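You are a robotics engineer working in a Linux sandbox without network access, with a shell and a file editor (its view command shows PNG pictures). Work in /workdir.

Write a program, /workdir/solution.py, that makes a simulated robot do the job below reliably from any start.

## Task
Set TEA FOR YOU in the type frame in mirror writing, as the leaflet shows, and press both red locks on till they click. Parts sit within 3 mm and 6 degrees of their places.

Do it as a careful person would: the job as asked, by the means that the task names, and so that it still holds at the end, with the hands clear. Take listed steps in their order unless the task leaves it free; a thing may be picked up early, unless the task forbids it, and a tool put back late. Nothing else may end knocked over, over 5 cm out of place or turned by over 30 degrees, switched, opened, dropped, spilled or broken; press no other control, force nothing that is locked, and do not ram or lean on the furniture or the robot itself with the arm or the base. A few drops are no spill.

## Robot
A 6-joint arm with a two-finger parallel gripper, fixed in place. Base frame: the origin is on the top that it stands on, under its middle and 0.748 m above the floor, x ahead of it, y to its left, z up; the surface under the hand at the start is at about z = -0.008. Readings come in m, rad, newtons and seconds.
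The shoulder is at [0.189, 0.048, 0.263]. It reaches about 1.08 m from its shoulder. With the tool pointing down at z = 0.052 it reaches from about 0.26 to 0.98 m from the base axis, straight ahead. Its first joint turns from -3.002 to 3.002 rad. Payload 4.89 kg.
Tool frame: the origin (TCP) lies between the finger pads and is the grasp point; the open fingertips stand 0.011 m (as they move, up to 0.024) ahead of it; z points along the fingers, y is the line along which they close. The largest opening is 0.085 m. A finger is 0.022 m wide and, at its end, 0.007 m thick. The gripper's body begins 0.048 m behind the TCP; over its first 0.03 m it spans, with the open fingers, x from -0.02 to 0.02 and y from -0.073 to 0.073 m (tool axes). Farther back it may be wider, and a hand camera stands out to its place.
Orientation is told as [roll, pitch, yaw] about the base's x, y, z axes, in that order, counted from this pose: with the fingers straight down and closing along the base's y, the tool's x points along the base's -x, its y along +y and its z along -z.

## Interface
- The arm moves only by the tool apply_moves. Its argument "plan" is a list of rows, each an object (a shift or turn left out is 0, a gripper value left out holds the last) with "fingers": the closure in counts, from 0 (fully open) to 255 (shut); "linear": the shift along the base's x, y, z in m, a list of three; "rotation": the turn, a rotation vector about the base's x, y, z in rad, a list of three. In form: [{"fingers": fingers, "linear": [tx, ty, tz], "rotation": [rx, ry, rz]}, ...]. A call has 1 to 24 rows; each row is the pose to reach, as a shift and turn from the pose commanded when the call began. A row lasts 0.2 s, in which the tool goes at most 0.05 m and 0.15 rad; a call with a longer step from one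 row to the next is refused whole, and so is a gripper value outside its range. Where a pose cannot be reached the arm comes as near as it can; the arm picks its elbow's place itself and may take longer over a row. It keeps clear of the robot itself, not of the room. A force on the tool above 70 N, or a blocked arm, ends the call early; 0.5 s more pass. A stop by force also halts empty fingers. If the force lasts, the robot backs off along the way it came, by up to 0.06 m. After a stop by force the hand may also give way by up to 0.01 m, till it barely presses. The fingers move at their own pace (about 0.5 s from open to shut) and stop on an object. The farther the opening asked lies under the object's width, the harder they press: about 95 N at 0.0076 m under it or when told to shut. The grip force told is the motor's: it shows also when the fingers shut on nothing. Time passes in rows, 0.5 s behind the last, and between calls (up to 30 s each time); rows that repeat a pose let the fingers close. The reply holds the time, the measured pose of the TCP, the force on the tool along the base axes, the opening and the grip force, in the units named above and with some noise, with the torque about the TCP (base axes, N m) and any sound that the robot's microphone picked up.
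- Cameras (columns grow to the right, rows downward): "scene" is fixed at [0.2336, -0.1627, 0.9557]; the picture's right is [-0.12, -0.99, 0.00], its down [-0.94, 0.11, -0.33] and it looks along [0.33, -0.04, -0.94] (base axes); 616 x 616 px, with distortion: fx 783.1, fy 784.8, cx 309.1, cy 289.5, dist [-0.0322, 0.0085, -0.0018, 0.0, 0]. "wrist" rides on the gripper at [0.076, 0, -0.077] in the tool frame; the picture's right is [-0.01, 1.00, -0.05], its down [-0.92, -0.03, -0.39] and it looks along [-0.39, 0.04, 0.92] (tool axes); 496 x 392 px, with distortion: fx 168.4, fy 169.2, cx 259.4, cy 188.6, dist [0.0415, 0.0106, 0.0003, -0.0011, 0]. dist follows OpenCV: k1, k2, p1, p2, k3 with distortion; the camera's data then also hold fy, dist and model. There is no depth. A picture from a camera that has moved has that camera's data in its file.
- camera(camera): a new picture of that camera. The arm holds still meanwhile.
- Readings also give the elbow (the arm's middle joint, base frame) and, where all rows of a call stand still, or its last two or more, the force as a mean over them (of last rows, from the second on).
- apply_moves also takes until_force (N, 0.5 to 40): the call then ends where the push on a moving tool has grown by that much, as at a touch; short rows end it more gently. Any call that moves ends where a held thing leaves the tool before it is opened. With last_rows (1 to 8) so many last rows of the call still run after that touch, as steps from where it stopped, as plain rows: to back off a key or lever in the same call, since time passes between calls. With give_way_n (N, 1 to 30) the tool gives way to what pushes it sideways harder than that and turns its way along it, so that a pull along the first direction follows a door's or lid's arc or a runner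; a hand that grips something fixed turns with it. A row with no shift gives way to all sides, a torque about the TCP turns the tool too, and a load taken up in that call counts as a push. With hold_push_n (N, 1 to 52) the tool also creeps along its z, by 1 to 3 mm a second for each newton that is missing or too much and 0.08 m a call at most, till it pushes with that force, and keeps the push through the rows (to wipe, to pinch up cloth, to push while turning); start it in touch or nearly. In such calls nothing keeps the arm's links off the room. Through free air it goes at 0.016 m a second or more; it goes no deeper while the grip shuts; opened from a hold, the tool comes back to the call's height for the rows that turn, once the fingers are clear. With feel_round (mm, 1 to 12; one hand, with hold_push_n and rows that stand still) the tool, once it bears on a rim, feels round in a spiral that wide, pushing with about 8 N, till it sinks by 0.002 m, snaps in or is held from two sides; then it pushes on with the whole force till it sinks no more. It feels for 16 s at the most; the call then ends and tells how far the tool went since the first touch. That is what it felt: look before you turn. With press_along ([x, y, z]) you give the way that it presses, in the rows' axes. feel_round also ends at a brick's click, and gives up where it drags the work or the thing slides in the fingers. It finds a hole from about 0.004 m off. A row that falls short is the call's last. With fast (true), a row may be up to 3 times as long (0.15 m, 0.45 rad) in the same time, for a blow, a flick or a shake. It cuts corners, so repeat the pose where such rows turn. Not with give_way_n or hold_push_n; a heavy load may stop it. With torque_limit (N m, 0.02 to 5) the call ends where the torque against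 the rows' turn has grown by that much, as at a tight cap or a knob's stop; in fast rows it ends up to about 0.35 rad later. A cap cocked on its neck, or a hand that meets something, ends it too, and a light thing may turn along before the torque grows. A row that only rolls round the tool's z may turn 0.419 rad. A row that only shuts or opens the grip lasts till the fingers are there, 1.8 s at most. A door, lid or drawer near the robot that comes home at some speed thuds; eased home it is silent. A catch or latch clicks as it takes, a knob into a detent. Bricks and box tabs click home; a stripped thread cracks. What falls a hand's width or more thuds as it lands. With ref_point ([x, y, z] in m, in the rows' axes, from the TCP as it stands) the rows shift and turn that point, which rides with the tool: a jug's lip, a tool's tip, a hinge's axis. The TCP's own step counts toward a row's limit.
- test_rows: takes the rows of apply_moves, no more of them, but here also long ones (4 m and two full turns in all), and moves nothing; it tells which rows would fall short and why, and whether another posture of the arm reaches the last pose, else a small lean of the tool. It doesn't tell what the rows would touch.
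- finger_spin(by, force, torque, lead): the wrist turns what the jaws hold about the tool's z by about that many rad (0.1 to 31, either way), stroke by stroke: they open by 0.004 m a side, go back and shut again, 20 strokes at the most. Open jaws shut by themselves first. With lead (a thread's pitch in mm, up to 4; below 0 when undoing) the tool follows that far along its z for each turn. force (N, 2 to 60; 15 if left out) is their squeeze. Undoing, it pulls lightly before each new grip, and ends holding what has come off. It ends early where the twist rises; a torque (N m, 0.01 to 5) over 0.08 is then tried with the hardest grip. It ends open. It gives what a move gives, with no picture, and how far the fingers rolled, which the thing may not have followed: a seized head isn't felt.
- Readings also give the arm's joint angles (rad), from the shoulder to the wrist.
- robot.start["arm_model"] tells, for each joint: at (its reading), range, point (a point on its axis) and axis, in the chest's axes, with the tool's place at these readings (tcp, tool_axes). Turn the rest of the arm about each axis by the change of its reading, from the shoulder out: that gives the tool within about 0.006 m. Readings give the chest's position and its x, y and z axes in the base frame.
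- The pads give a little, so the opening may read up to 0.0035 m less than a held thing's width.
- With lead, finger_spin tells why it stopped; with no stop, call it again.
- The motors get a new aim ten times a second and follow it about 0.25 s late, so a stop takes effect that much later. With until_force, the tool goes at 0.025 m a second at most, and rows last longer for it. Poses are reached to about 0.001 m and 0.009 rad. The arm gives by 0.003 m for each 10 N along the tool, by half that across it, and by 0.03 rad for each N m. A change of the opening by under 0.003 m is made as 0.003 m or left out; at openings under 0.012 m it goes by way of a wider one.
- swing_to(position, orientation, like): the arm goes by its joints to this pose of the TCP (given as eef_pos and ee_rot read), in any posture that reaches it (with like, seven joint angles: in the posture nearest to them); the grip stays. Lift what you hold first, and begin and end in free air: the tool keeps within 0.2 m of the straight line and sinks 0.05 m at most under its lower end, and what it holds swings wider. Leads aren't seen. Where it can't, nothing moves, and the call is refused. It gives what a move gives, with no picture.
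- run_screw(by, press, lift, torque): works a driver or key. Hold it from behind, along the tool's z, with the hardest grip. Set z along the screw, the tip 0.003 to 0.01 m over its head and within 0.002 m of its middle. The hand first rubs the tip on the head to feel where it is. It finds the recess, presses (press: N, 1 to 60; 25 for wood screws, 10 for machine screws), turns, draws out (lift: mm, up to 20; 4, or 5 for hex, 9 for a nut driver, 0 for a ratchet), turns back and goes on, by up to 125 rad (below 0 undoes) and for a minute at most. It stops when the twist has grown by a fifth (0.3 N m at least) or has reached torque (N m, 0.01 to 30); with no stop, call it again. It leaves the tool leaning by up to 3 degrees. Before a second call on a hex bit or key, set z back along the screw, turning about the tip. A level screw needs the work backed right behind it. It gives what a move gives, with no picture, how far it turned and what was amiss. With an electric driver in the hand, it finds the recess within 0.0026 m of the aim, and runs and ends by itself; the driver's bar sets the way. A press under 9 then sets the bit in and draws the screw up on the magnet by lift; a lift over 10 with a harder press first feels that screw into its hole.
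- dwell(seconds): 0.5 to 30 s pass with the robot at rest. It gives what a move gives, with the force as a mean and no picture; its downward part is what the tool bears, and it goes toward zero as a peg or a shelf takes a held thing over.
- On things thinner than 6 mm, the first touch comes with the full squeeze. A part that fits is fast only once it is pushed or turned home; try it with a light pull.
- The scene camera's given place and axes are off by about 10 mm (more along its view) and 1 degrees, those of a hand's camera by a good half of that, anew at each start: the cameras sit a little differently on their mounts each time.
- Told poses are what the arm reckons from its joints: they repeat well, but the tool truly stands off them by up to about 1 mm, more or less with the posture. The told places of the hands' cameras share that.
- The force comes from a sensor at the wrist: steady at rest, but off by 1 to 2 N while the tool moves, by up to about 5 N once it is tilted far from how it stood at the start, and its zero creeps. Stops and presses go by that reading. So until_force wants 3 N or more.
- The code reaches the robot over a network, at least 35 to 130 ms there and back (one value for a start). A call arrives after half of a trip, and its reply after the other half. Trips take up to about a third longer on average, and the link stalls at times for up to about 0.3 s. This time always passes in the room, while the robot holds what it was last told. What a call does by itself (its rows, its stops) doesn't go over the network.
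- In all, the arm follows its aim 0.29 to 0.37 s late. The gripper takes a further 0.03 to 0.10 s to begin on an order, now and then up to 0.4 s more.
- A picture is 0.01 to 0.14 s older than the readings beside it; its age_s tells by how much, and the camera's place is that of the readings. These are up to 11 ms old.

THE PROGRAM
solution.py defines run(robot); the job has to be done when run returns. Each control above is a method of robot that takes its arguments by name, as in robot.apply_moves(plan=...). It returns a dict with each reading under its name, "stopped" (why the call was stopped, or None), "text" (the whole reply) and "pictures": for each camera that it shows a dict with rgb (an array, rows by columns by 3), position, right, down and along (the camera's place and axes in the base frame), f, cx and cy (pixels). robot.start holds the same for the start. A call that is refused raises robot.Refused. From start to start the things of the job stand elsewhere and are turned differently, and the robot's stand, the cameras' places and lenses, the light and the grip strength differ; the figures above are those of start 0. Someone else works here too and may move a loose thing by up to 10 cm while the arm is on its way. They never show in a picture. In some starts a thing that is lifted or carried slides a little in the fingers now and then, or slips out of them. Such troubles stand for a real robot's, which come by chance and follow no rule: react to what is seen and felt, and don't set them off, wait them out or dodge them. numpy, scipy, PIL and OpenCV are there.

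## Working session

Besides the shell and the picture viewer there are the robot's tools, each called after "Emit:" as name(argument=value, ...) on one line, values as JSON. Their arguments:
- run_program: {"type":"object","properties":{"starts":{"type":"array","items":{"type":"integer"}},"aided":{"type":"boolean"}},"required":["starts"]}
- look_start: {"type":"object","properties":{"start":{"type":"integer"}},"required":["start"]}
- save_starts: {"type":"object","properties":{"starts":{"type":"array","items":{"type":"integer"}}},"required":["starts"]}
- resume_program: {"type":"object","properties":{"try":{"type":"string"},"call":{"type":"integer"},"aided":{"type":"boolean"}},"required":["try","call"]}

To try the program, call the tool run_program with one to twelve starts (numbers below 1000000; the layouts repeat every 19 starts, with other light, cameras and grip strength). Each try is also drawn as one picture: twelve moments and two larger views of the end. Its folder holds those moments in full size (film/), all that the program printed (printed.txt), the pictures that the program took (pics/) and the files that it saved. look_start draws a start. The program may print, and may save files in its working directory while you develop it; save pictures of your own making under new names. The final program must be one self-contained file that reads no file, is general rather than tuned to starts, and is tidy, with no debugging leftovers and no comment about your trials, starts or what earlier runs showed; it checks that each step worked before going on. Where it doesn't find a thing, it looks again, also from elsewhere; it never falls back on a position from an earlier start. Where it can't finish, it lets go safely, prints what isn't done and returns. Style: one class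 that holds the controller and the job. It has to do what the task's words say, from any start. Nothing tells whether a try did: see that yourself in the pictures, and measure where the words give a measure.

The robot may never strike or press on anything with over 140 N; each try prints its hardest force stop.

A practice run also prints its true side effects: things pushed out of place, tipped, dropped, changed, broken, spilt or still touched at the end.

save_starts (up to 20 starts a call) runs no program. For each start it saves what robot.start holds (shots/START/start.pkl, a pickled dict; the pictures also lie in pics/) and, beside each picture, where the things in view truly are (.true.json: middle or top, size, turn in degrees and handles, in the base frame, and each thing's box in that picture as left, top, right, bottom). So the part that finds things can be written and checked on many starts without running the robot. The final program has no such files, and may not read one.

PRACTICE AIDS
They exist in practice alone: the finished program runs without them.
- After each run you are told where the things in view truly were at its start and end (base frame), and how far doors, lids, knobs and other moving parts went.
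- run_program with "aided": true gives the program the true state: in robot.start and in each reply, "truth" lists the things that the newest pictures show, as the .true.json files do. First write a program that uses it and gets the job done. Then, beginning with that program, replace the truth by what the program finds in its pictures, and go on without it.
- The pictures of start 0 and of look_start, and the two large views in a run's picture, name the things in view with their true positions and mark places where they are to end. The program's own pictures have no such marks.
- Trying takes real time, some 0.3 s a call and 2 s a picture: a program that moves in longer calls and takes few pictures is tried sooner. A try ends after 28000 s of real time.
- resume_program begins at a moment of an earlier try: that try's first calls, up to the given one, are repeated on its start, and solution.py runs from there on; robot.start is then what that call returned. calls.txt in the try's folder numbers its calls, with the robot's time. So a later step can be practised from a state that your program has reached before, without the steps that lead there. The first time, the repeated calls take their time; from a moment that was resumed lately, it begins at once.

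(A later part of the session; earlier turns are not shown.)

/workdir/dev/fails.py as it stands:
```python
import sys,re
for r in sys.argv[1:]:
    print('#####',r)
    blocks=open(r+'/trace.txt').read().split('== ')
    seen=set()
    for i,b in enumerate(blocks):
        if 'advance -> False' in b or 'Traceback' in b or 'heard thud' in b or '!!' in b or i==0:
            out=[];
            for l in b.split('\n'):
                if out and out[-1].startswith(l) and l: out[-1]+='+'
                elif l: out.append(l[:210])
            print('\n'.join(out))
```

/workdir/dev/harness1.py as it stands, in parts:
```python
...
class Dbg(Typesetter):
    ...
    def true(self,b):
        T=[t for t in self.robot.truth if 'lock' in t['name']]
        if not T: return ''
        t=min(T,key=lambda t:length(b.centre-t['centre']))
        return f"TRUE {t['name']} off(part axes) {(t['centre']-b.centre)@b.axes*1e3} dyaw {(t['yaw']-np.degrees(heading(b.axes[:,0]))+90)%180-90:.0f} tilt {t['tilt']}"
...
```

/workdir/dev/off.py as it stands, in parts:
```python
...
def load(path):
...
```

View /workdir/start0/pics/000_scene.png

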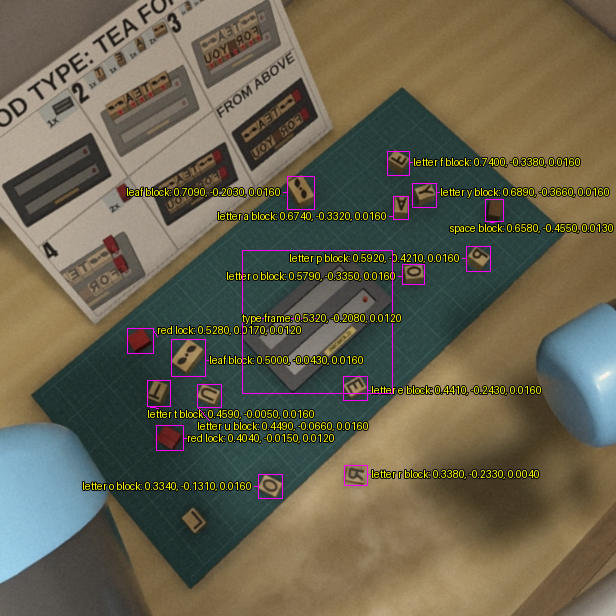

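```bash
cd /workdir && ls runs/015_start2 runs/015_start2/film && cut -c1-200 runs/015_start2/trace.txt | head -150
```

```text
runs/015_start2:
calls.txt
film
film.png
log.pkl
pics
printed.txt
solution.py
trace.txt

runs/015_start2/film:
00_0s.png
01_22s.png
02_61s.png
03_100s.png
04_129s.png
05_178s.png
06_265s.png
07_329s.png
08_407s.png
09_534s.png
10_741s.png
11_831s.png
   travel -> False
   travel -> False
  STOCK pic 16 leaf:2.8 O:2.8 A:2.8 leaf:2.8 P:2.8 O:2.7 F:2.7 E:2.7 L:2.6 R:2.6 Y:2.5 T:2.5 lock~:1.8 lock~:1.8 space:1.7 ?letter~:1.4
== t66.6 call 77 advance <leaf>
   choose -> [leaf [ 260.4 -743.9   18.9] yaw-106 up[0.0, 0.0, 1.0] f0.93 m0.96 s2.80]
     confirm pic 17 -> fit 0.97 moved [ 0.1 -0.2  0. ] TRUE leaf block off(part axes) [0.7 0.7 1.1] dyaw -0 tilt 0
     frame pic 18 True fit 0.96 moved [-0.   0.3] -0.1 true off [ 0.9 -0.1]
     inhand [-0.6 -0.  -0.4] rot 2.0 fit 0.54 TRUE leaf block off(part axes) [-0.2  0.5  1.4] dyaw -0 tilt 0
     lower True [0.4 0.1 0.1]
== t110.6 call 97 advance <A>
   choose -> [A [   0.5 -814.7   18.9] yaw47 up[0.0, 0.0, 1.0] f0.91 m0.96 s2.80]
     confirm pic 19 -> fit 0.96 moved [-0.1 -0.1  0. ] TRUE letter a block off(part axes) [ 0.2 -0.7  1.1] dyaw 0 tilt 0
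     frame pic 20 True fit 0.89 moved [ 1.  -0.2] -0.1 true off [-0.2  0.2]
     inhand [ 0.1 -0.   0.1] rot 0.0 fit 0.73 TRUE letter a block off(part axes) [-0.1  0.4  0.9] dyaw 0 tilt 0
     lower True [0.1 0.3 0.1]
== t140.7 call 119 advance <E>
   choose -> [E [  75.1 -508.4   18.9] yaw-37 up[0.0, 0.0, 1.0] f0.82 m0.95 s2.70]
     confirm pic 21 -> fit 0.98 moved [0.2 0.1 0. ] TRUE letter e block off(part axes) [ 1.  -0.1  1.1] dyaw -0 tilt 0
     frame pic 22 True fit 0.96 moved [-1.1  0.2] 0.1 true off [ 0.9 -0. ]
     inhand [-0.9  0.  -0.6] rot 0.1 fit 0.71 TRUE letter e block off(part axes) [ 0.1  0.3 -1.6] dyaw 0 tilt 0
     lower False [0.5 2.4 2.1]
   insert -> False
   advance -> False
   travel -> False
     frame pic 32 True fit 0.85 moved [-1.2  1.9] -0.7 true off [0.5 0.7]
  STOCK pic 32 leaf:2.9 Y:2.9 O:2.8 O:2.8 F:2.8 P:2.8 E:2.7 L:2.6 R:2.6 T:2.6 lock~:1.9 lock~:1.8 space:1.7 ?letter~:1.4
== t236.5 call 189 advance <E>
   choose -> [E [ 220.4 -423.5   18.9] yaw-62 up[0.0, 0.0, 1.0] f0.78 m0.95 s2.69]
     confirm pic 33 -> fit 0.98 moved [0.1 0.2 0. ] TRUE letter e block off(part axes) [0.8 0.1 1.1] dyaw -1 tilt 0
     frame pic 34 True fit 0.95 moved [-0.   0.2] -0.1 true off [0.5 0.5]
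     inhand [0.2 0.  0.2] rot 0.4 fit 0.76 TRUE letter e block off(part axes) [-0.2  0.4  1.6] dyaw 1 tilt 0
     lower True [ 0.2  0.2 -0. ]
== t272.3 call 209 advance <T>
   choose -> [T [  79.6 -856.5   18.9] yaw-69 up[0.0, 0.0, 1.0] f0.93 m0.95 s2.57]
     confirm pic 35 -> fit 0.92 moved [ 0.2 -0.2  0. ] TRUE letter t block off(part axes) [0.3 0.1 1.1] dyaw -1 tilt 0
     frame pic 36 True fit 0.93 moved [ 0.1 -0. ] 0.1 true off [0.4 0.5]
     inhand [-0. -0. -0.] rot 0.2 fit 0.77 TRUE letter t block off(part axes) [-0.1  0.3  1.4] dyaw 1 tilt 0
     lower True [ 0.3  0.  -0. ]
== t296.3 call 229 advance <leaf>
   choose -> [leaf [ 207.  -777.5   18.9] yaw-166 up[-0.0, -0.0, 1.0] f0.90 m0.95 s2.85]
     confirm pic 37 -> fit 0.95 moved [ 0.1 -0.6  0. ] TRUE leaf block off(part axes) [-0.9  0.1  1.1] dyaw -0 tilt 0
     frame pic 38 True fit 0.92 moved [-0.1  0.2] 0.0 true off [0.5 0.3]
     inhand [-0.6 -0.  -0.5] rot 1.5 fit 0.79 TRUE leaf block off(part axes) [-0.2  0.6  0.9] dyaw 0 tilt 0
     lower True [0.2 0.2 0.2]
== t320.7 call 249 advance <U>
   travel -> False
   travel -> False
   inspect -> [U [ -34.  -637.2    8.3] yaw60 up[0.0, 1.0, -0.0] f0.80 m0.91 s1.36]
   choose -> [U [ -34.  -637.2    8.3] yaw60 up[0.0, 1.0, -0.0] f0.80 m0.91 s1.36]
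   plan_move tests 15 ('pick', '[ -34.  -637.2   29.9   60.4   -0. ]', 'put', '[  26.6 -663.9   41.5  -87.7   -0. ]')
     confirm pic 43 -> fit 0.90 moved [0.  0.3 0. ] TRUE letter u block off(part axes) [ 0.1  0.7 -0. ] dyaw -0 tilt 90
== t366.7 call 302 advance <U>
   choose -> [U [  26.6 -663.9   19.9] yaw-88 up[0.0, 1.0, -0.0] f0.80 m0.91 s1.36]
   plan_move tests 4 ('pick', '[  43.7 -663.2   34.3    2.3   49.8]', 'put', '[  26.  -649.5   36.1  -87.7  -40.1]')
     confirm pic 44 -> fit 0.96 moved [-1.  -0.2  0. ] TRUE letter u block off(part axes) [0.  0.1 1.4] dyaw 1 tilt 90
== t389.3 call 320 advance <U>
   choose -> [U [  26.6 -663.9   18.9] yaw2 up[0.0, 0.0, 1.0] f0.80 m0.91 s1.36]
      STOP 391.5 {} chest axes: [[1.0, 0.0, 0.0], [0.0, 1.0, 0.0], [0.0, 0.0, 1.0]] | heard None F [2.3, -0.9, 1.0] gap 0.0395
   travel -> False
   pick -> False
   advance -> False
   travel -> False
     frame pic 54 True fit 0.86 moved [ 0.3 -0.4] -0.0 true off [0.3 0.7]
  STOCK pic 54 O:2.9 O:2.8 P:2.7 Y:2.7 U:2.7 R:2.7 F:2.7 L:2.7 lock~:1.9 lock~:1.8 space:1.7
== t426.0 call 368 advance <U>
   choose -> [U [  26.7 -663.1   18.9] yaw2 up[0.0, 0.0, 1.0] f0.87 m0.95 s2.72]
     confirm pic 55 -> fit 0.96 moved [0.4 0.  0. ] TRUE letter u block off(part axes) [-0.  -0.9  1.1] dyaw 0 tilt 0
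     frame pic 56 True fit 0.99 moved [-0.3  0.1] -0.1 true off [0.6 0.6]
     inhand [-0.3  0.  -0.2] rot -1.8 fit 0.76 TRUE letter u block off(part axes) [0.3 0.5 1.6] dyaw 1 tilt 0
     lower True [ 2.  -0.1 -0.1]
== t482.6 call 389 advance <O>
   choose -> [O [ 182.3 -356.1   18.9] yaw-184 up[-0.0, -0.0, 1.0] f0.85 m0.97 s2.83]
     confirm pic 57 -> fit 0.86 moved [0.4 0.3 0. ] TRUE letter o block off(part axes) [ 0.3 -0.2  1.1] dyaw 0 tilt 0
     frame pic 58 True fit 0.96 moved [-0.1 -0.1] 0.1 true off [0.7 0.8]
     inhand [-0.1  0.  -0.1] rot 0.7 fit 0.67 TRUE letter o block off(part axes) [-0.6  0.3  1.7] dyaw 0 tilt 0
     lower True [ 0.4 -0.2 -0.1]
== t508.9 call 409 advance <Y>
   choose -> [Y [ 288.3 -546.    18.9] yaw-187 up[-0.0, -0.0, 1.0] f0.84 m0.96 s2.73]
     confirm pic 59 -> fit 0.94 moved [-0.  -0.1  0. ] TRUE letter y block off(part axes) [-0.7 -0.2  1.1] dyaw 0 tilt 0
      STOP 520.9 {} stopped in row 6: the held thing left the tool; the commanded pose is now the measured one | heard None F [1.2, 0.0, 0.9] gap 0.0144
   travel -> False
   insert -> False
   advance -> False
   travel -> False
     frame pic 69 True fit 0.84 moved [ 0.2 -0.2] 0.2 true off [0.5 1. ]
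  STOCK pic 69 Y:2.9 O:2.9 P:2.8 F:2.8 R:2.7 L:2.6 lock~:1.8 lock~:1.8 space:1.6
== t555.5 call 464 advance <Y>
   choose -> [Y [ 256.6 -547.    18.9] yaw-164 up[-0.0, -0.0, 1.0] f0.88 m0.96 s2.88]
     confirm pic 70 -> fit 0.96 moved [-0.  -0.4  0. ] TRUE letter y block off(part axes) [-0.5 -0.2  1.1] dyaw -1 tilt 0
     frame pic 71 True fit 0.96 moved [-0.4 -0. ] -0.2 true off [0.9 1. ]
     inhand [0.1 0.  0.1] rot 0.5 fit 0.75 TRUE letter y block off(part axes) [0.1 0.4 1. ] dyaw -0 tilt 0
     lower True [0.5 0.4 0.1]
== t595.3 call 485 advance <space>
   choose -> [space [ 158.6 -678.5   17. ] yaw-13 up[0.0, 0.0, 1.0] f0.78 m0.00 s1.63]
     confirm pic 72 -> fit 0.90 moved [ 0.3 -0.1  0. ] TRUE space block off(part axes) [ 0.2 -0.3 -0. ] dyaw 0 tilt 0
     frame pic 73 True fit 0.98 moved [0.2 0.2] 0.1 true off [0.7 0.8]
     inhand [-0.3 -0.  -0.2] rot 0.1 fit 0.69 TRUE space block off(part axes) [-0.5  0.9 -0. ] dyaw 0 tilt 0
     lower True [ 0.2  0.1 -0. ]
== t619.2 call 505 advance <R>
   choose -> [R [  89.3 -736.    18.9] yaw32 up[0.0, 0.0, 1.0] f0.86 m0.94 s2.68]
     confirm pic 74 -> fit 0.84 moved [ 0.3 -0.2  0. ] TRUE letter r block off(part axes) [-0.1 -0.9  1.1] dyaw -0 tilt 0
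     frame pic 75 True fit 0.98 moved [ 0.2 -0. ] -0.0 true off [0.5 0.8]
     inhand [0.2 0.  0.1] rot 0.6 fit 0.73 TRUE letter r block off(part axes) [-0.3  0.2  1.4] dyaw 0 tilt 0
     lower True [ 0.2  0.2 -0.5]
== t646.3 call 525 advance <O>
   choose -> [O [ 246.6 -274.6   18.9] yaw-218 up[-0.0, -0.0, 1.0] f0.92 m0.97 s2.86]
     confirm pic 76 -> fit 0.90 moved [0.2 0.1 0. ] TRUE letter o block off(part axes) [ 0.5 -0.3  1.1] dyaw 0 tilt 0
     frame pic 77 True fit 1.00 moved [-0.   0.1] 0.0 true off [0.5 0.7]
     inhand [0.2 0.  0.1] rot 0.7 fit 0.70 TRUE letter o block off(part axes) [0.3 0.8 1.6] dyaw -0 tilt 0
     lower True [ 0.   0.1 -0.1]
== t670.5 call 545 advance <F>
   choose -> [F [  95.4 -472.3   18.9] yaw-117 up[-0.0, -0.0, 1.0] f0.90 m0.93 s2.76]
     confirm pic 78 -> fit 0.96 moved [ 0.3 -0.2  0. ] TRUE letter f block off(part axes) [0.4 0.4 1.1] dyaw -1 tilt 0
     frame pic 79 True fit 0.99 moved [ 0.  -0.4] 0.1 true off [0.5 1.1]
     inhand [0.3 0.  0.2] rot 0.4 fit 0.80 TRUE letter f block off(part axes) [0.3 0.6 1.1] dyaw -0 tilt 0
     lower True [0.  0.4 0.3]
== t692.0 call 565 advance <lock>
   choose -> [lock [ 294.2 -448.2   16. ] yaw42 up[1.0, 0.0, -0.0] f0.86 m0.81 s1.77]
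   plan_move tests 4 ('pick', '[ 278.1 -462.5   34.2 -138.3   49.8]', 'put', '[ 242.5 -405.5   39.9  -59.1  -40.1]')
     confirm pic 80 -> fit 0.96 moved [0.3 0.6 0. ] TRUE red lock off(part axes) [-0.  -1.4  0.5] dyaw -0 tilt 90
      STOP 710.8 {'until_force': 4} chest axes: [[1.0, 0.0, 0.0], [0.0, 1.0, 0.0], [0.0, 0.0, 1.0]] | heard None F [2.8, -1.5, 3.1] gap 0.0232
== t713.1 call 583 advance <lock>
   choose -> [lock [ 251.8 -421.1   18.4] yaw-239 up[0.0, -0.0, 1.0] f0.86 m0.81 s1.77]
     confirm pic 81 -> fit 0.98 moved [-0.3  0.4  0. ] TRUE red lock off(part axes) [0.5 0.3 0.6] dyaw -0 tilt 0
     frame pic 82 True fit 0.96 moved [-0.1  0.4] 0.0 true off [0.6 0.7]
     inhand [0.4 0.  0.3] rot 2.1 fit 0.73 TRUE red lock off(part axes) [0.8 0.7 0.2] dyaw -0 tilt 0
      STOP 733.9 {'hold_push_n': 20} heard: snap | heard snap F [0.1, 6.4, 20.3] gap 0.0232
     push 20 [ 0.4 -0.1 -0.1] [0.1, 6.4, 20.3] None
== t737.3 call 604 advance <lock>
   travel -> False
   travel -> False
   travel -> False
   travel -> False
   inspect -> [lock [ 337.2 -472.9   16. ] yaw-232 up[1.0, 0.0, 0.0] f0.90 m0.09 s1.83]
   choose -> [lock [ 337.2 -472.9   16. ] yaw-232 up[1.0, 0.0, 0.0] f0.90 m0.09 s1.83]
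   plan_move tests 3 ('pick', '[ 337.2 -472.9   34.3  -51.7    0. ]', 'put', '[ 251.8 -421.1   34.3  -59.1    0. ]')
     confirm pic 87 -> fit 0.96 moved [-0.  -0.1  0. ] TRUE red lock off(part axes) [-0.  -0.6  0.6] dyaw -0 tilt 90
== t770.2 call 637 advance <lock>
   inspect -> [lock [ 252.  -420.5   16. ] yaw-61 up[1.0, -0.0, -0.0] f0.91 m0.95 s1.83]
   choose -> [lock [ 252.  -420.5   16. ] yaw-61 up[1.0, -0.0, -0.0] f0.91 m0.95 s1.83]
   plan_move tests 10 ('pick', '[ 246.3 -410.2   37.5  -60.8  -28.6]', 'put', '[ 261.4 -437.1   35.5  -59.1   49.8]')
     confirm pic 90 -> fit 0.85 moved [ 0.3 -0.1  0. ] TRUE red lock off(part axes) [-0.  -0.5 -0.2] dyaw 0 tilt 90
== t803.9 call 671 advance <lock>
   choose -> [lock [ 251.8 -421.1   18.4] yaw-59 up[0.0, -0.0, 1.0] f0.91 m0.95 s1.83]
     confirm pic 91 -> fit 1.00 moved [ 1.1 -1.5  0. ] TRUE red lock off(part axes) [ 0.4 -0.1  0.6] dyaw -0 tilt 0
     frame pic 92 True fit 0.97 moved [0.1 0.1] 0.1 true off [0.5 0.6]
     inhand [ 0.3 -0.   0.2] rot 2.5 fit 0.66 TRUE red lock off(part axes) [ 0.7  0.8 -0. ] dyaw 0 tilt 0
      STOP 826.6 {'hold_push_n': 20} heard: snap | heard snap F [0.7, 6.8, 20.9] gap 0.0232
     push 20 [ 0.5 -0.1 -0. ] [0.7, 6.8, 20.9] None
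```

```bash
cd /workdir && python3 dev/fails.py runs/015_start12 runs/015_start34 | cut -c1-220 | head -90; cat runs/015_start2/printed.txt; python3 -c "
import json;print(json.dumps(json.load(open('shots/2/pics/000_scene.true.json')))[:1500])"; ls shots/2 shots/2/pics
```

```text
##### runs/015_start12
   travel -> False
  STOCK pic 16 leaf:2.7 A:2.7 leaf:2.7 F:2.6 T:2.6 P:2.6 R:2.6 U:2.4 E:2.4 L:2.3 O:2.1 O:2.1 Y:1.9 lock~:1.7 space:1.6 lock~:1.6
t299.0 call 225 advance <Y>
   choose -> [Y [ 148.2 -227.3   20. ] yaw-5 up[-0.0, -0.0, 1.0] f0.54 m0.87 s1.92]
   plan_move tests 10 ('pick', '[ 147.7 -233.4   40.   -94.6   17.2]', 'put', '[ 491.5 -340.9   40.   -34.7   17.2]')
     confirm pic 31 -> None TRUE letter y block off(part axes) [-0.2 -0.7  1. ] dyaw 5 tilt 0
   pick -> False
   advance -> False
   travel -> False+
     frame pic 41 True fit 0.73 moved [0.  0.5] 0.0 true off [0. 0.]
  STOCK pic 41 P:2.6 R:2.6 F:2.6 L:2.4 Y:2.3 O:2.2 lock~:1.8 lock~:1.7 space:1.7
t337.3 call 291 advance <Y>
   choose -> [Y [ 148.2 -227.4   20. ] yaw-1 up[-0.0, -0.0, 1.0] f0.70 m0.92 s2.32]
   plan_move tests 10 ('pick', '[ 148.  -233.5   40.   -91.5   17.2]', 'put', '[ 481.8 -338.4   40.   -35.1   17.2]')
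     confirm pic 42 -> None TRUE letter y block off(part axes) [-0.1 -0.6  1. ] dyaw 1 tilt 0
   pick -> False
   advance -> False
   travel -> False+
     frame pic 52 True fit 0.75 moved [0.1 0.1] 0.0 true off [-0.1 -0.1]
  STOCK pic 52 P:2.6 F:2.6 R:2.5 L:2.5 Y:2.3 O:2.2 lock~:1.7 lock~:1.7 space:1.6 ?leaf:1.0
t389.8 call 357 advance <Y>
   choose -> [Y [ 148.  -227.3   20. ] yaw-0 up[-0.0, -0.0, 1.0] f0.72 m0.92 s2.30]
   plan_move tests 10 ('pick', '[ 148.  -233.5   40.   -90.3   17.2]', 'put', '[ 481.8 -338.4   40.   -35.1   17.2]')
     confirm pic 53 -> None TRUE letter y block off(part axes) [-0.  -0.7  1. ] dyaw 0 tilt 0
   pick -> False
   advance -> False
   travel -> False+
     frame pic 63 True fit 0.74 moved [ 0.1 -0.1] 0.0 true off [-0.2  0. ]
  STOCK pic 63 R:2.6 P:2.6 F:2.6 L:2.4 O:2.3 Y:2.3 lock~:1.7 lock~:1.7 space:1.7
t442.0 call 423 advance <Y>
   choose -> [Y [ 148.2 -227.3   20. ] yaw-1 up[-0.0, -0.0, 1.0] f0.71 m0.90 s2.25]
   plan_move tests 10 ('pick', '[ 148.1 -233.5   40.   -91.1   17.2]', 'put', '[ 481.8 -338.4   40.   -35.1   17.2]')
     confirm pic 64 -> None TRUE letter y block off(part axes) [-0.2 -0.7  1. ] dyaw 1 tilt 0
   pick -> False
   advance -> False
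   travel -> False+
     frame pic 74 True fit 0.74 moved [-0.1 -0. ] -0.0 true off [-0.   0.1]
  STOCK pic 74 P:2.6 R:2.6 F:2.6 L:2.4 Y:2.2 O:2.1 lock~:1.8 lock~:1.7 space:1.6
t494.6 call 489 advance <Y>
   choose -> [Y [ 148.1 -227.2   20. ] yaw-2 up[-0.0, -0.0, 1.0] f0.71 m0.89 s2.17]
   plan_move tests 10 ('pick', '[ 147.9 -233.4   40.   -91.8   17.2]', 'put', '[ 481.8 -338.4   40.   -35.1   17.2]')
     confirm pic 75 -> None TRUE letter y block off(part axes) [-0.1 -0.8  1. ] dyaw 2 tilt 0
   pick -> False
   advance -> False
   travel -> False+
     frame pic 85 True fit 0.75 moved [0.1 0.1] 0.0 true off [-0.2 -0. ]
  STOCK pic 85 P:2.6 R:2.6 F:2.6 L:2.4 Y:2.3 O:2.2 lock~:1.8 lock~:1.7 space:1.6 ?leaf:1.0
Traceback (most recent call last):
  File "solution.py", line 1231, in run
    try: j.run()
         ~~~~~^^
  File "solution.py", line 1161, in run
    raise RuntimeError(f"{slot.name} could not be set")
RuntimeError: Y could not be set
##### runs/015_start34
   travel -> False
  STOCK pic 16 leaf:2.9 leaf:2.9 T:2.8 P:2.7 F:2.7 O:2.7 R:2.7 E:2.5 U:2.5 L:2.5 Y:2.3 lock~:1.9 lock~:1.8 space:1.8 ?letter~:1.5 ?letter~:1.4
t63.5 call 73 advance <leaf>
   choose -> [leaf [153.8 687.4  20.6] yaw-25 up[-0.0, -0.0, 1.0] f0.88 m0.96 s2.87]
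     confirm pic 17 -> fit 1.00 moved [-0.1 -0.2  0. ] TRUE leaf block off(part axes) [0.6 0.5 1.4] dyaw 1 tilt 0
     frame pic 18 True fit 0.94 moved [ 0.1 -0.3] -0.1 true off [-1.   0.5]
     inhand [-0.7 -0.  -0.6] rot -0.1 fit 0.88 TRUE leaf block off(part axes) [-0.   0.4 -2.1] dyaw -0 tilt 0
     lower False [0.4 0.8 3.1]
   insert -> False
   advance -> False
     frame pic 28 True fit 0.84 moved [-1.3  0.5] -0.4 true off [-0.4  0.7]
  STOCK pic 28 leaf:2.9 leaf:2.8 O:2.8 T:2.8 R:2.7 P:2.7 F:2.6 L:2.6 U:2.6 E:2.6 Y:2.5 lock~:1.9 lock~:1.9 space:1.7 ?letter~:1.6 ?letter~:1.6
t359.2 call 276 advance <U>
   choose -> [U [423.1 527.5   9. ] yaw-80 up[-0.0, -0.0, 1.0] f0.81 m0.97 s2.57]
     confirm pic 42 -> fit 0.92 moved [ 0.1 -0.7  0. ] TRUE letter u block off(part axes) [-1.2  0.   2. ] dyaw -1 tilt 0
      STOP 373.0 {} stopped in row 8: the held thing left the tool; the commanded pose is now the measured one | heard None F [0.0, -0.1, 1.0] gap 0.016
   travel -> False
   insert -> False
   advance -> False
     frame pic 52 True fit 0.85 moved [-0.3  0.1] 0.1 true off [-0.4  0.6]
  STOCK pic 52 O:2.8 R:2.7 P:2.7 F:2.7 L:2.7 Y:2.4 lock~:1.8 lock~:1.8 space:1.7 ?letter~:1.6 ?letter~:1.5
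t404.5 call 328 advance <U>
   inspect -> [O [342.3 460.9   7.1] yaw-216 up[1.0, 0.0, -0.0] f0.77 m0.91 s1.55]
   travel -> False
   inspect -> [U [357.5 487.8  10. ] yaw49 up[0.0, 1.0, 0.0] f0.88 m0.93 s1.63]
   choose -> [U [357.5 487.8  10. ] yaw49 up[0.0, 1.0, 0.0] f0.88 m0.93 s1.63]
   plan_move tests 0 None
   advance -> False
     frame pic 65 True fit 0.86 moved [ 0.  -0.1] -0.0 true off [-0.4  0.7]
  STOCK pic 65 O:2.8 R:2.7 P:2.7 F:2.6 L:2.6 Y:2.5 lock~:1.8 lock~:1.8 space:1.7 ?letter~:1.6 ?letter~:1.6
t468.3 call 384 advance <U>
   travel -> False
   inspect -> [O [342.6 460.7   7.1] yaw-217 up[1.0, 0.0, -0.0] f0.78 m0.83 s1.55]
   travel -> False
cpu 67 pics 93 tests 195 done 14 clicks 2 fails ['E', 'U', 'Y']
{"time_s": 0.0, "things": [{"name": "leaf block", "centre": [0.208, -0.778, 0.02], "size": [0.035, 0.023, 0.023], "yaw": 14.0, "tilt": 0, "foot_top_z": [0.009, 0.031], "box": [453, 350, 480, 383]}, {"name": "letter a block", "centre": [0.001, -0.815, 0.02], "size": [0.017, 0.023, 0.023], "yaw": 48.0, "tilt": 0, "foot_top_z": [0.009, 0.031], "box": [391, 479, 414, 500]}, {"name": "letter e block", "centre": [0.076, -0.509, 0.02], "size": [0.017, 0.023, 0.023], "yaw": -36.0, "tilt": 0, "foot_top_z": [0.009, 0.031], "box": [257, 311, 271, 332]}, {"name": "letter t block", "centre": [0.08, -0.857, 0.02], "size": [0.017, 0.023, 0.023], "yaw": -70.0, "tilt": 0, "foot_top_z": [0.009, 0.031], "box": [455, 451, 476, 478]}, {"name": "leaf block", "centre": [0.261, -0.745, 0.02], "size": [0.035, 0.023, 0.023], "yaw": 73.0, "tilt": 0, "foot_top_z": [0.009, 0.031], "box": [452, 316, 481, 346]}, {"name": "letter u block", "centre": [-0.034, -0.637, 0.009], "size": [0.017, 0.023, 0.023], "yaw": -119.0, "tilt": 90, "foot_top_z": [-0.002, 0.021], "box": [269, 416, 288, 438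]}, {"name": "letter o block", "centre": [0.247, -0.275, 0.02], "size": [0.017, 0.023, 0.023], "yaw": 142.0, "tilt": 0, "foot_top_z": [0.009, 0.031]}, {"name": "letter y block", "centre": [0.289, -0.546, 0.02], "size": [0.017, 0.023, 0.023], "yaw": 174.0, "tilt": 0, "foot_top_z": [0.009, 0.031], "box": [362, 244, 380, 264]}, {"name": "space block", "centre": [0.159, -0.679, 0.017], "size": [0.017, 0.023, 0.017], "yaw": -12.0
shots/2:
pics
start.pkl

shots/2/pics:
000_scene.json
000_scene.png
000_scene.true.json
000_wrist.json
000_wrist.png
000_wrist.true.json
```

View /workdir/runs/015_start2/film.png

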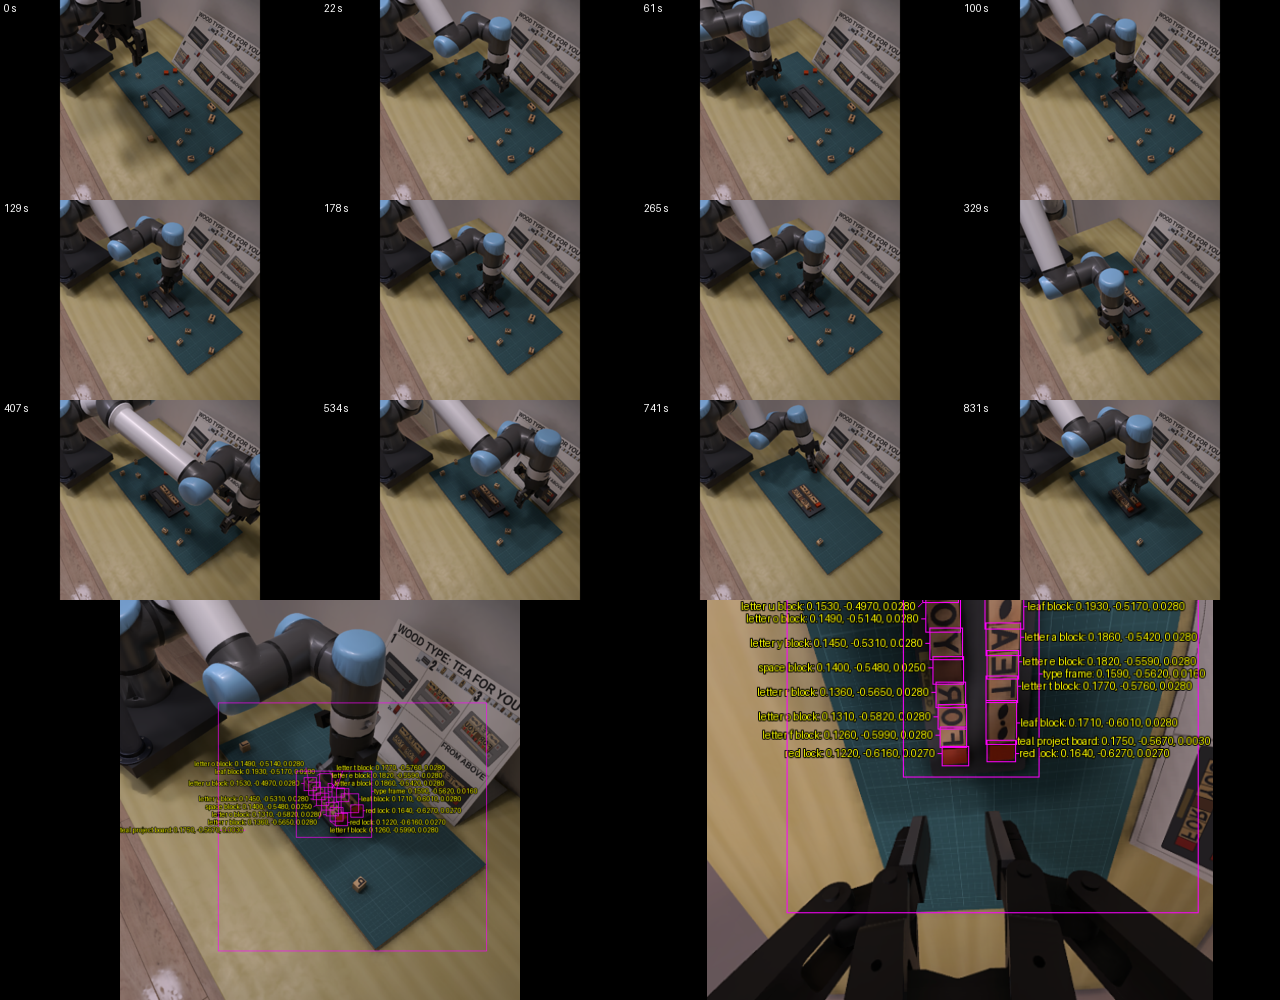

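```bash
cd /workdir && sed -n '318,330p' runs/015_start2/calls.txt | cut -c1-300; cat > dev/moved.py <<'E'
import sys,pickle,numpy as np
for r in sys.argv[1:]:
    L=pickle.load(open(r+'/log.pkl','rb'))
    seq=[('s',L['start'].get('truth') or [])]+[(n,p['truth']) for n,p in enumerate(L['pics'][:18])]
    known={}; out=[]
    for n,T in seq:
        for t in T:
            ks=known.setdefault(t['name'],[])
            if not any(np.linalg.norm(np.subtract(k,t['centre']))<.004 for k in ks):
                ks.append(t['centre'])
                lim=2 if any(w in t['name'] for w in('leaf b','lock ',' o ')) or t['name']=='red lock' else 1
                if len(ks)>lim: out.append((n,t['name'],ks))
    print(r,out)
E
python3 dev/moved.py runs/013* runs/014* runs/015*
```

```text
318 386.8 s apply_moves
319 388.0 s apply_moves
320 389.3 s apply_moves
321 389.3 s test_rows
322 389.4 s test_rows
323 389.4 s test_rows
324 391.5 s apply_moves
325 391.5 s test_rows
326 394.8 s apply_moves
327 395.6 s apply_moves
328 395.7 s camera
329 395.7 s test_rows
330 397.6 s apply_movesTraceback (most recent call last):
  File "/workdir/dev/moved.py", line 4, in <module>
    seq=[('s',L['start'].get('truth') or [])]+[(n,p['truth']) for n,p in enumerate(L['pics'][:18])]
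                                                  ~^^^^^^^^^
KeyError: 'truth'
```

```bash
cd /workdir && sed -i "s/p\['truth'\]/p.get('truth') or []/" dev/moved.py && python3 dev/moved.py runs/014* runs/015*; grep -rh "would fall\|out of reach" runs/00*/printed.txt runs/01*/printed.txt | cut -c1-400 | sort | uniq -c | sort -rn | head -12; grep -n "STOP" runs/015_start25/trace.txt | cut -c1-220 | head -20
```

```text
runs/014_start0 []
runs/015_start12 []
runs/015_start2 []
runs/015_start25 []
runs/015_start34 []
      1 {'stopped': None, 'text': 'would fall short: row 1 (row 1: joint 6 at its end (1 is at the shoulder); short by 0.002 m and 1.431 rad; another posture of the arm reaches the last pose)', 'would fall short': 'row 1 (row 1: joint 6 at its end (1 is at the shoulder); short by 0.002 m and 1.431 rad; another posture of the arm reaches the last pose)', 'pictures': {}} 0.10711097717285156
      1 {'stopped': None, 'text': "would fall short: row 1, 2 (row 1: the arm would meet the robot's body; short by 0.306 m and 0.0 rad; no clear posture reaches the last pose from here)", 'would fall short': "row 1, 2 (row 1: the arm would meet the robot's body; short by 0.306 m and 0.0 rad; no clear posture reaches the last pose from here)", 'pictures': {}} 0.16884064674377441
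      1 {'stopped': None, 'text': "would fall short: row 1 (row 1: the arm would meet the robot's body; short by 0.551 m and 0.0 rad; no clear posture reaches the last pose from here)", 'would fall short': "row 1 (row 1: the arm would meet the robot's body; short by 0.551 m and 0.0 rad; no clear posture reaches the last pose from here)", 'pictures': {}} 0.19691681861877441
      1 {'stopped': None, 'text': "would fall short: row 1 (row 1: the arm would meet the robot's body; short by 0.011 m and 0.0 rad; no clear posture reaches the last pose from here; it does with the tool turned by [-0.192, 0.192, 0.0] rad about the base axes)", 'would fall short': "row 1 (row 1: the arm would meet the robot's body; short by 0.011 m and 0.0 rad; no clear posture reaches the last pose fro
      1 STOP ["out of reach, approached as far as the arm can: row 4 (row 4: the arm would meet the rob
      1 STOP None ["out of reach, approached as far as the arm can: row 9 (row 9: the arm would meet the robot's body; short by 0.025 m and 0.017 rad)"]
      1 STOP None ["out of reach, approached as far as the arm can: row 5 (row 5: the arm would meet the robot's body; short by 0.003 m and 0.052 rad)"]
      1 STOP None ["out of reach, approached as far as the arm can: row 5 (row 5: the arm would meet the robot's body; short by 0.0 m and 0.087 rad)"]
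      1 STOP None ["out of reach, approached as far as the arm can: row 4 (row 4: the arm would meet the robot's body; short by 0.003 m and 0.0 rad)"]
      1 STOP None ["out of reach, approached as far as the arm can: row 3 (row 3: the arm would meet the robot's body; short by 0.036 m and 0.122 rad)"]
      1 STOP None ["out of reach, approached as far as the arm can: row 3 (row 3: the arm would meet the robot's body; short by 0.021 m and 0.052 rad)"]
      1 STOP None ["out of reach, approached as far as the arm can: row 2 (row 2: the arm would meet the robot's body; short by 0.009 m and 0.0 rad)"]
50:      STOP 296.1 {'hold_push_n': 8, 'feel_round': 2} stopped in row 6: it sank and bears again, or is held from two sides; the commanded pose is now the measured o | heard None F [0.7, 0.6, 0.8] gap 0.0229
97:      STOP 516.8 {'hold_push_n': 52} stopped in row 3: the force on the tool passed its limit at 98 N (the readings are from after the stop); the c | heard None F [0.9, -1.2, 2.5] gap 0.0229
113:      STOP 636.8 {'hold_push_n': 20, 'feel_round': 2} stopped in row 6: it sank and bears again, or is held from two sides; the commanded pose is now the measured o | heard None F [0.4, -0.3, 1.7] gap 0.0229
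116:      STOP 639.7 {'hold_push_n': 52} stopped in row 3: the force on the tool passed its limit at 78 N (the readings are from after the stop); the c | heard None F [-0.7, 0.8, 1.8] gap 0.0229
```

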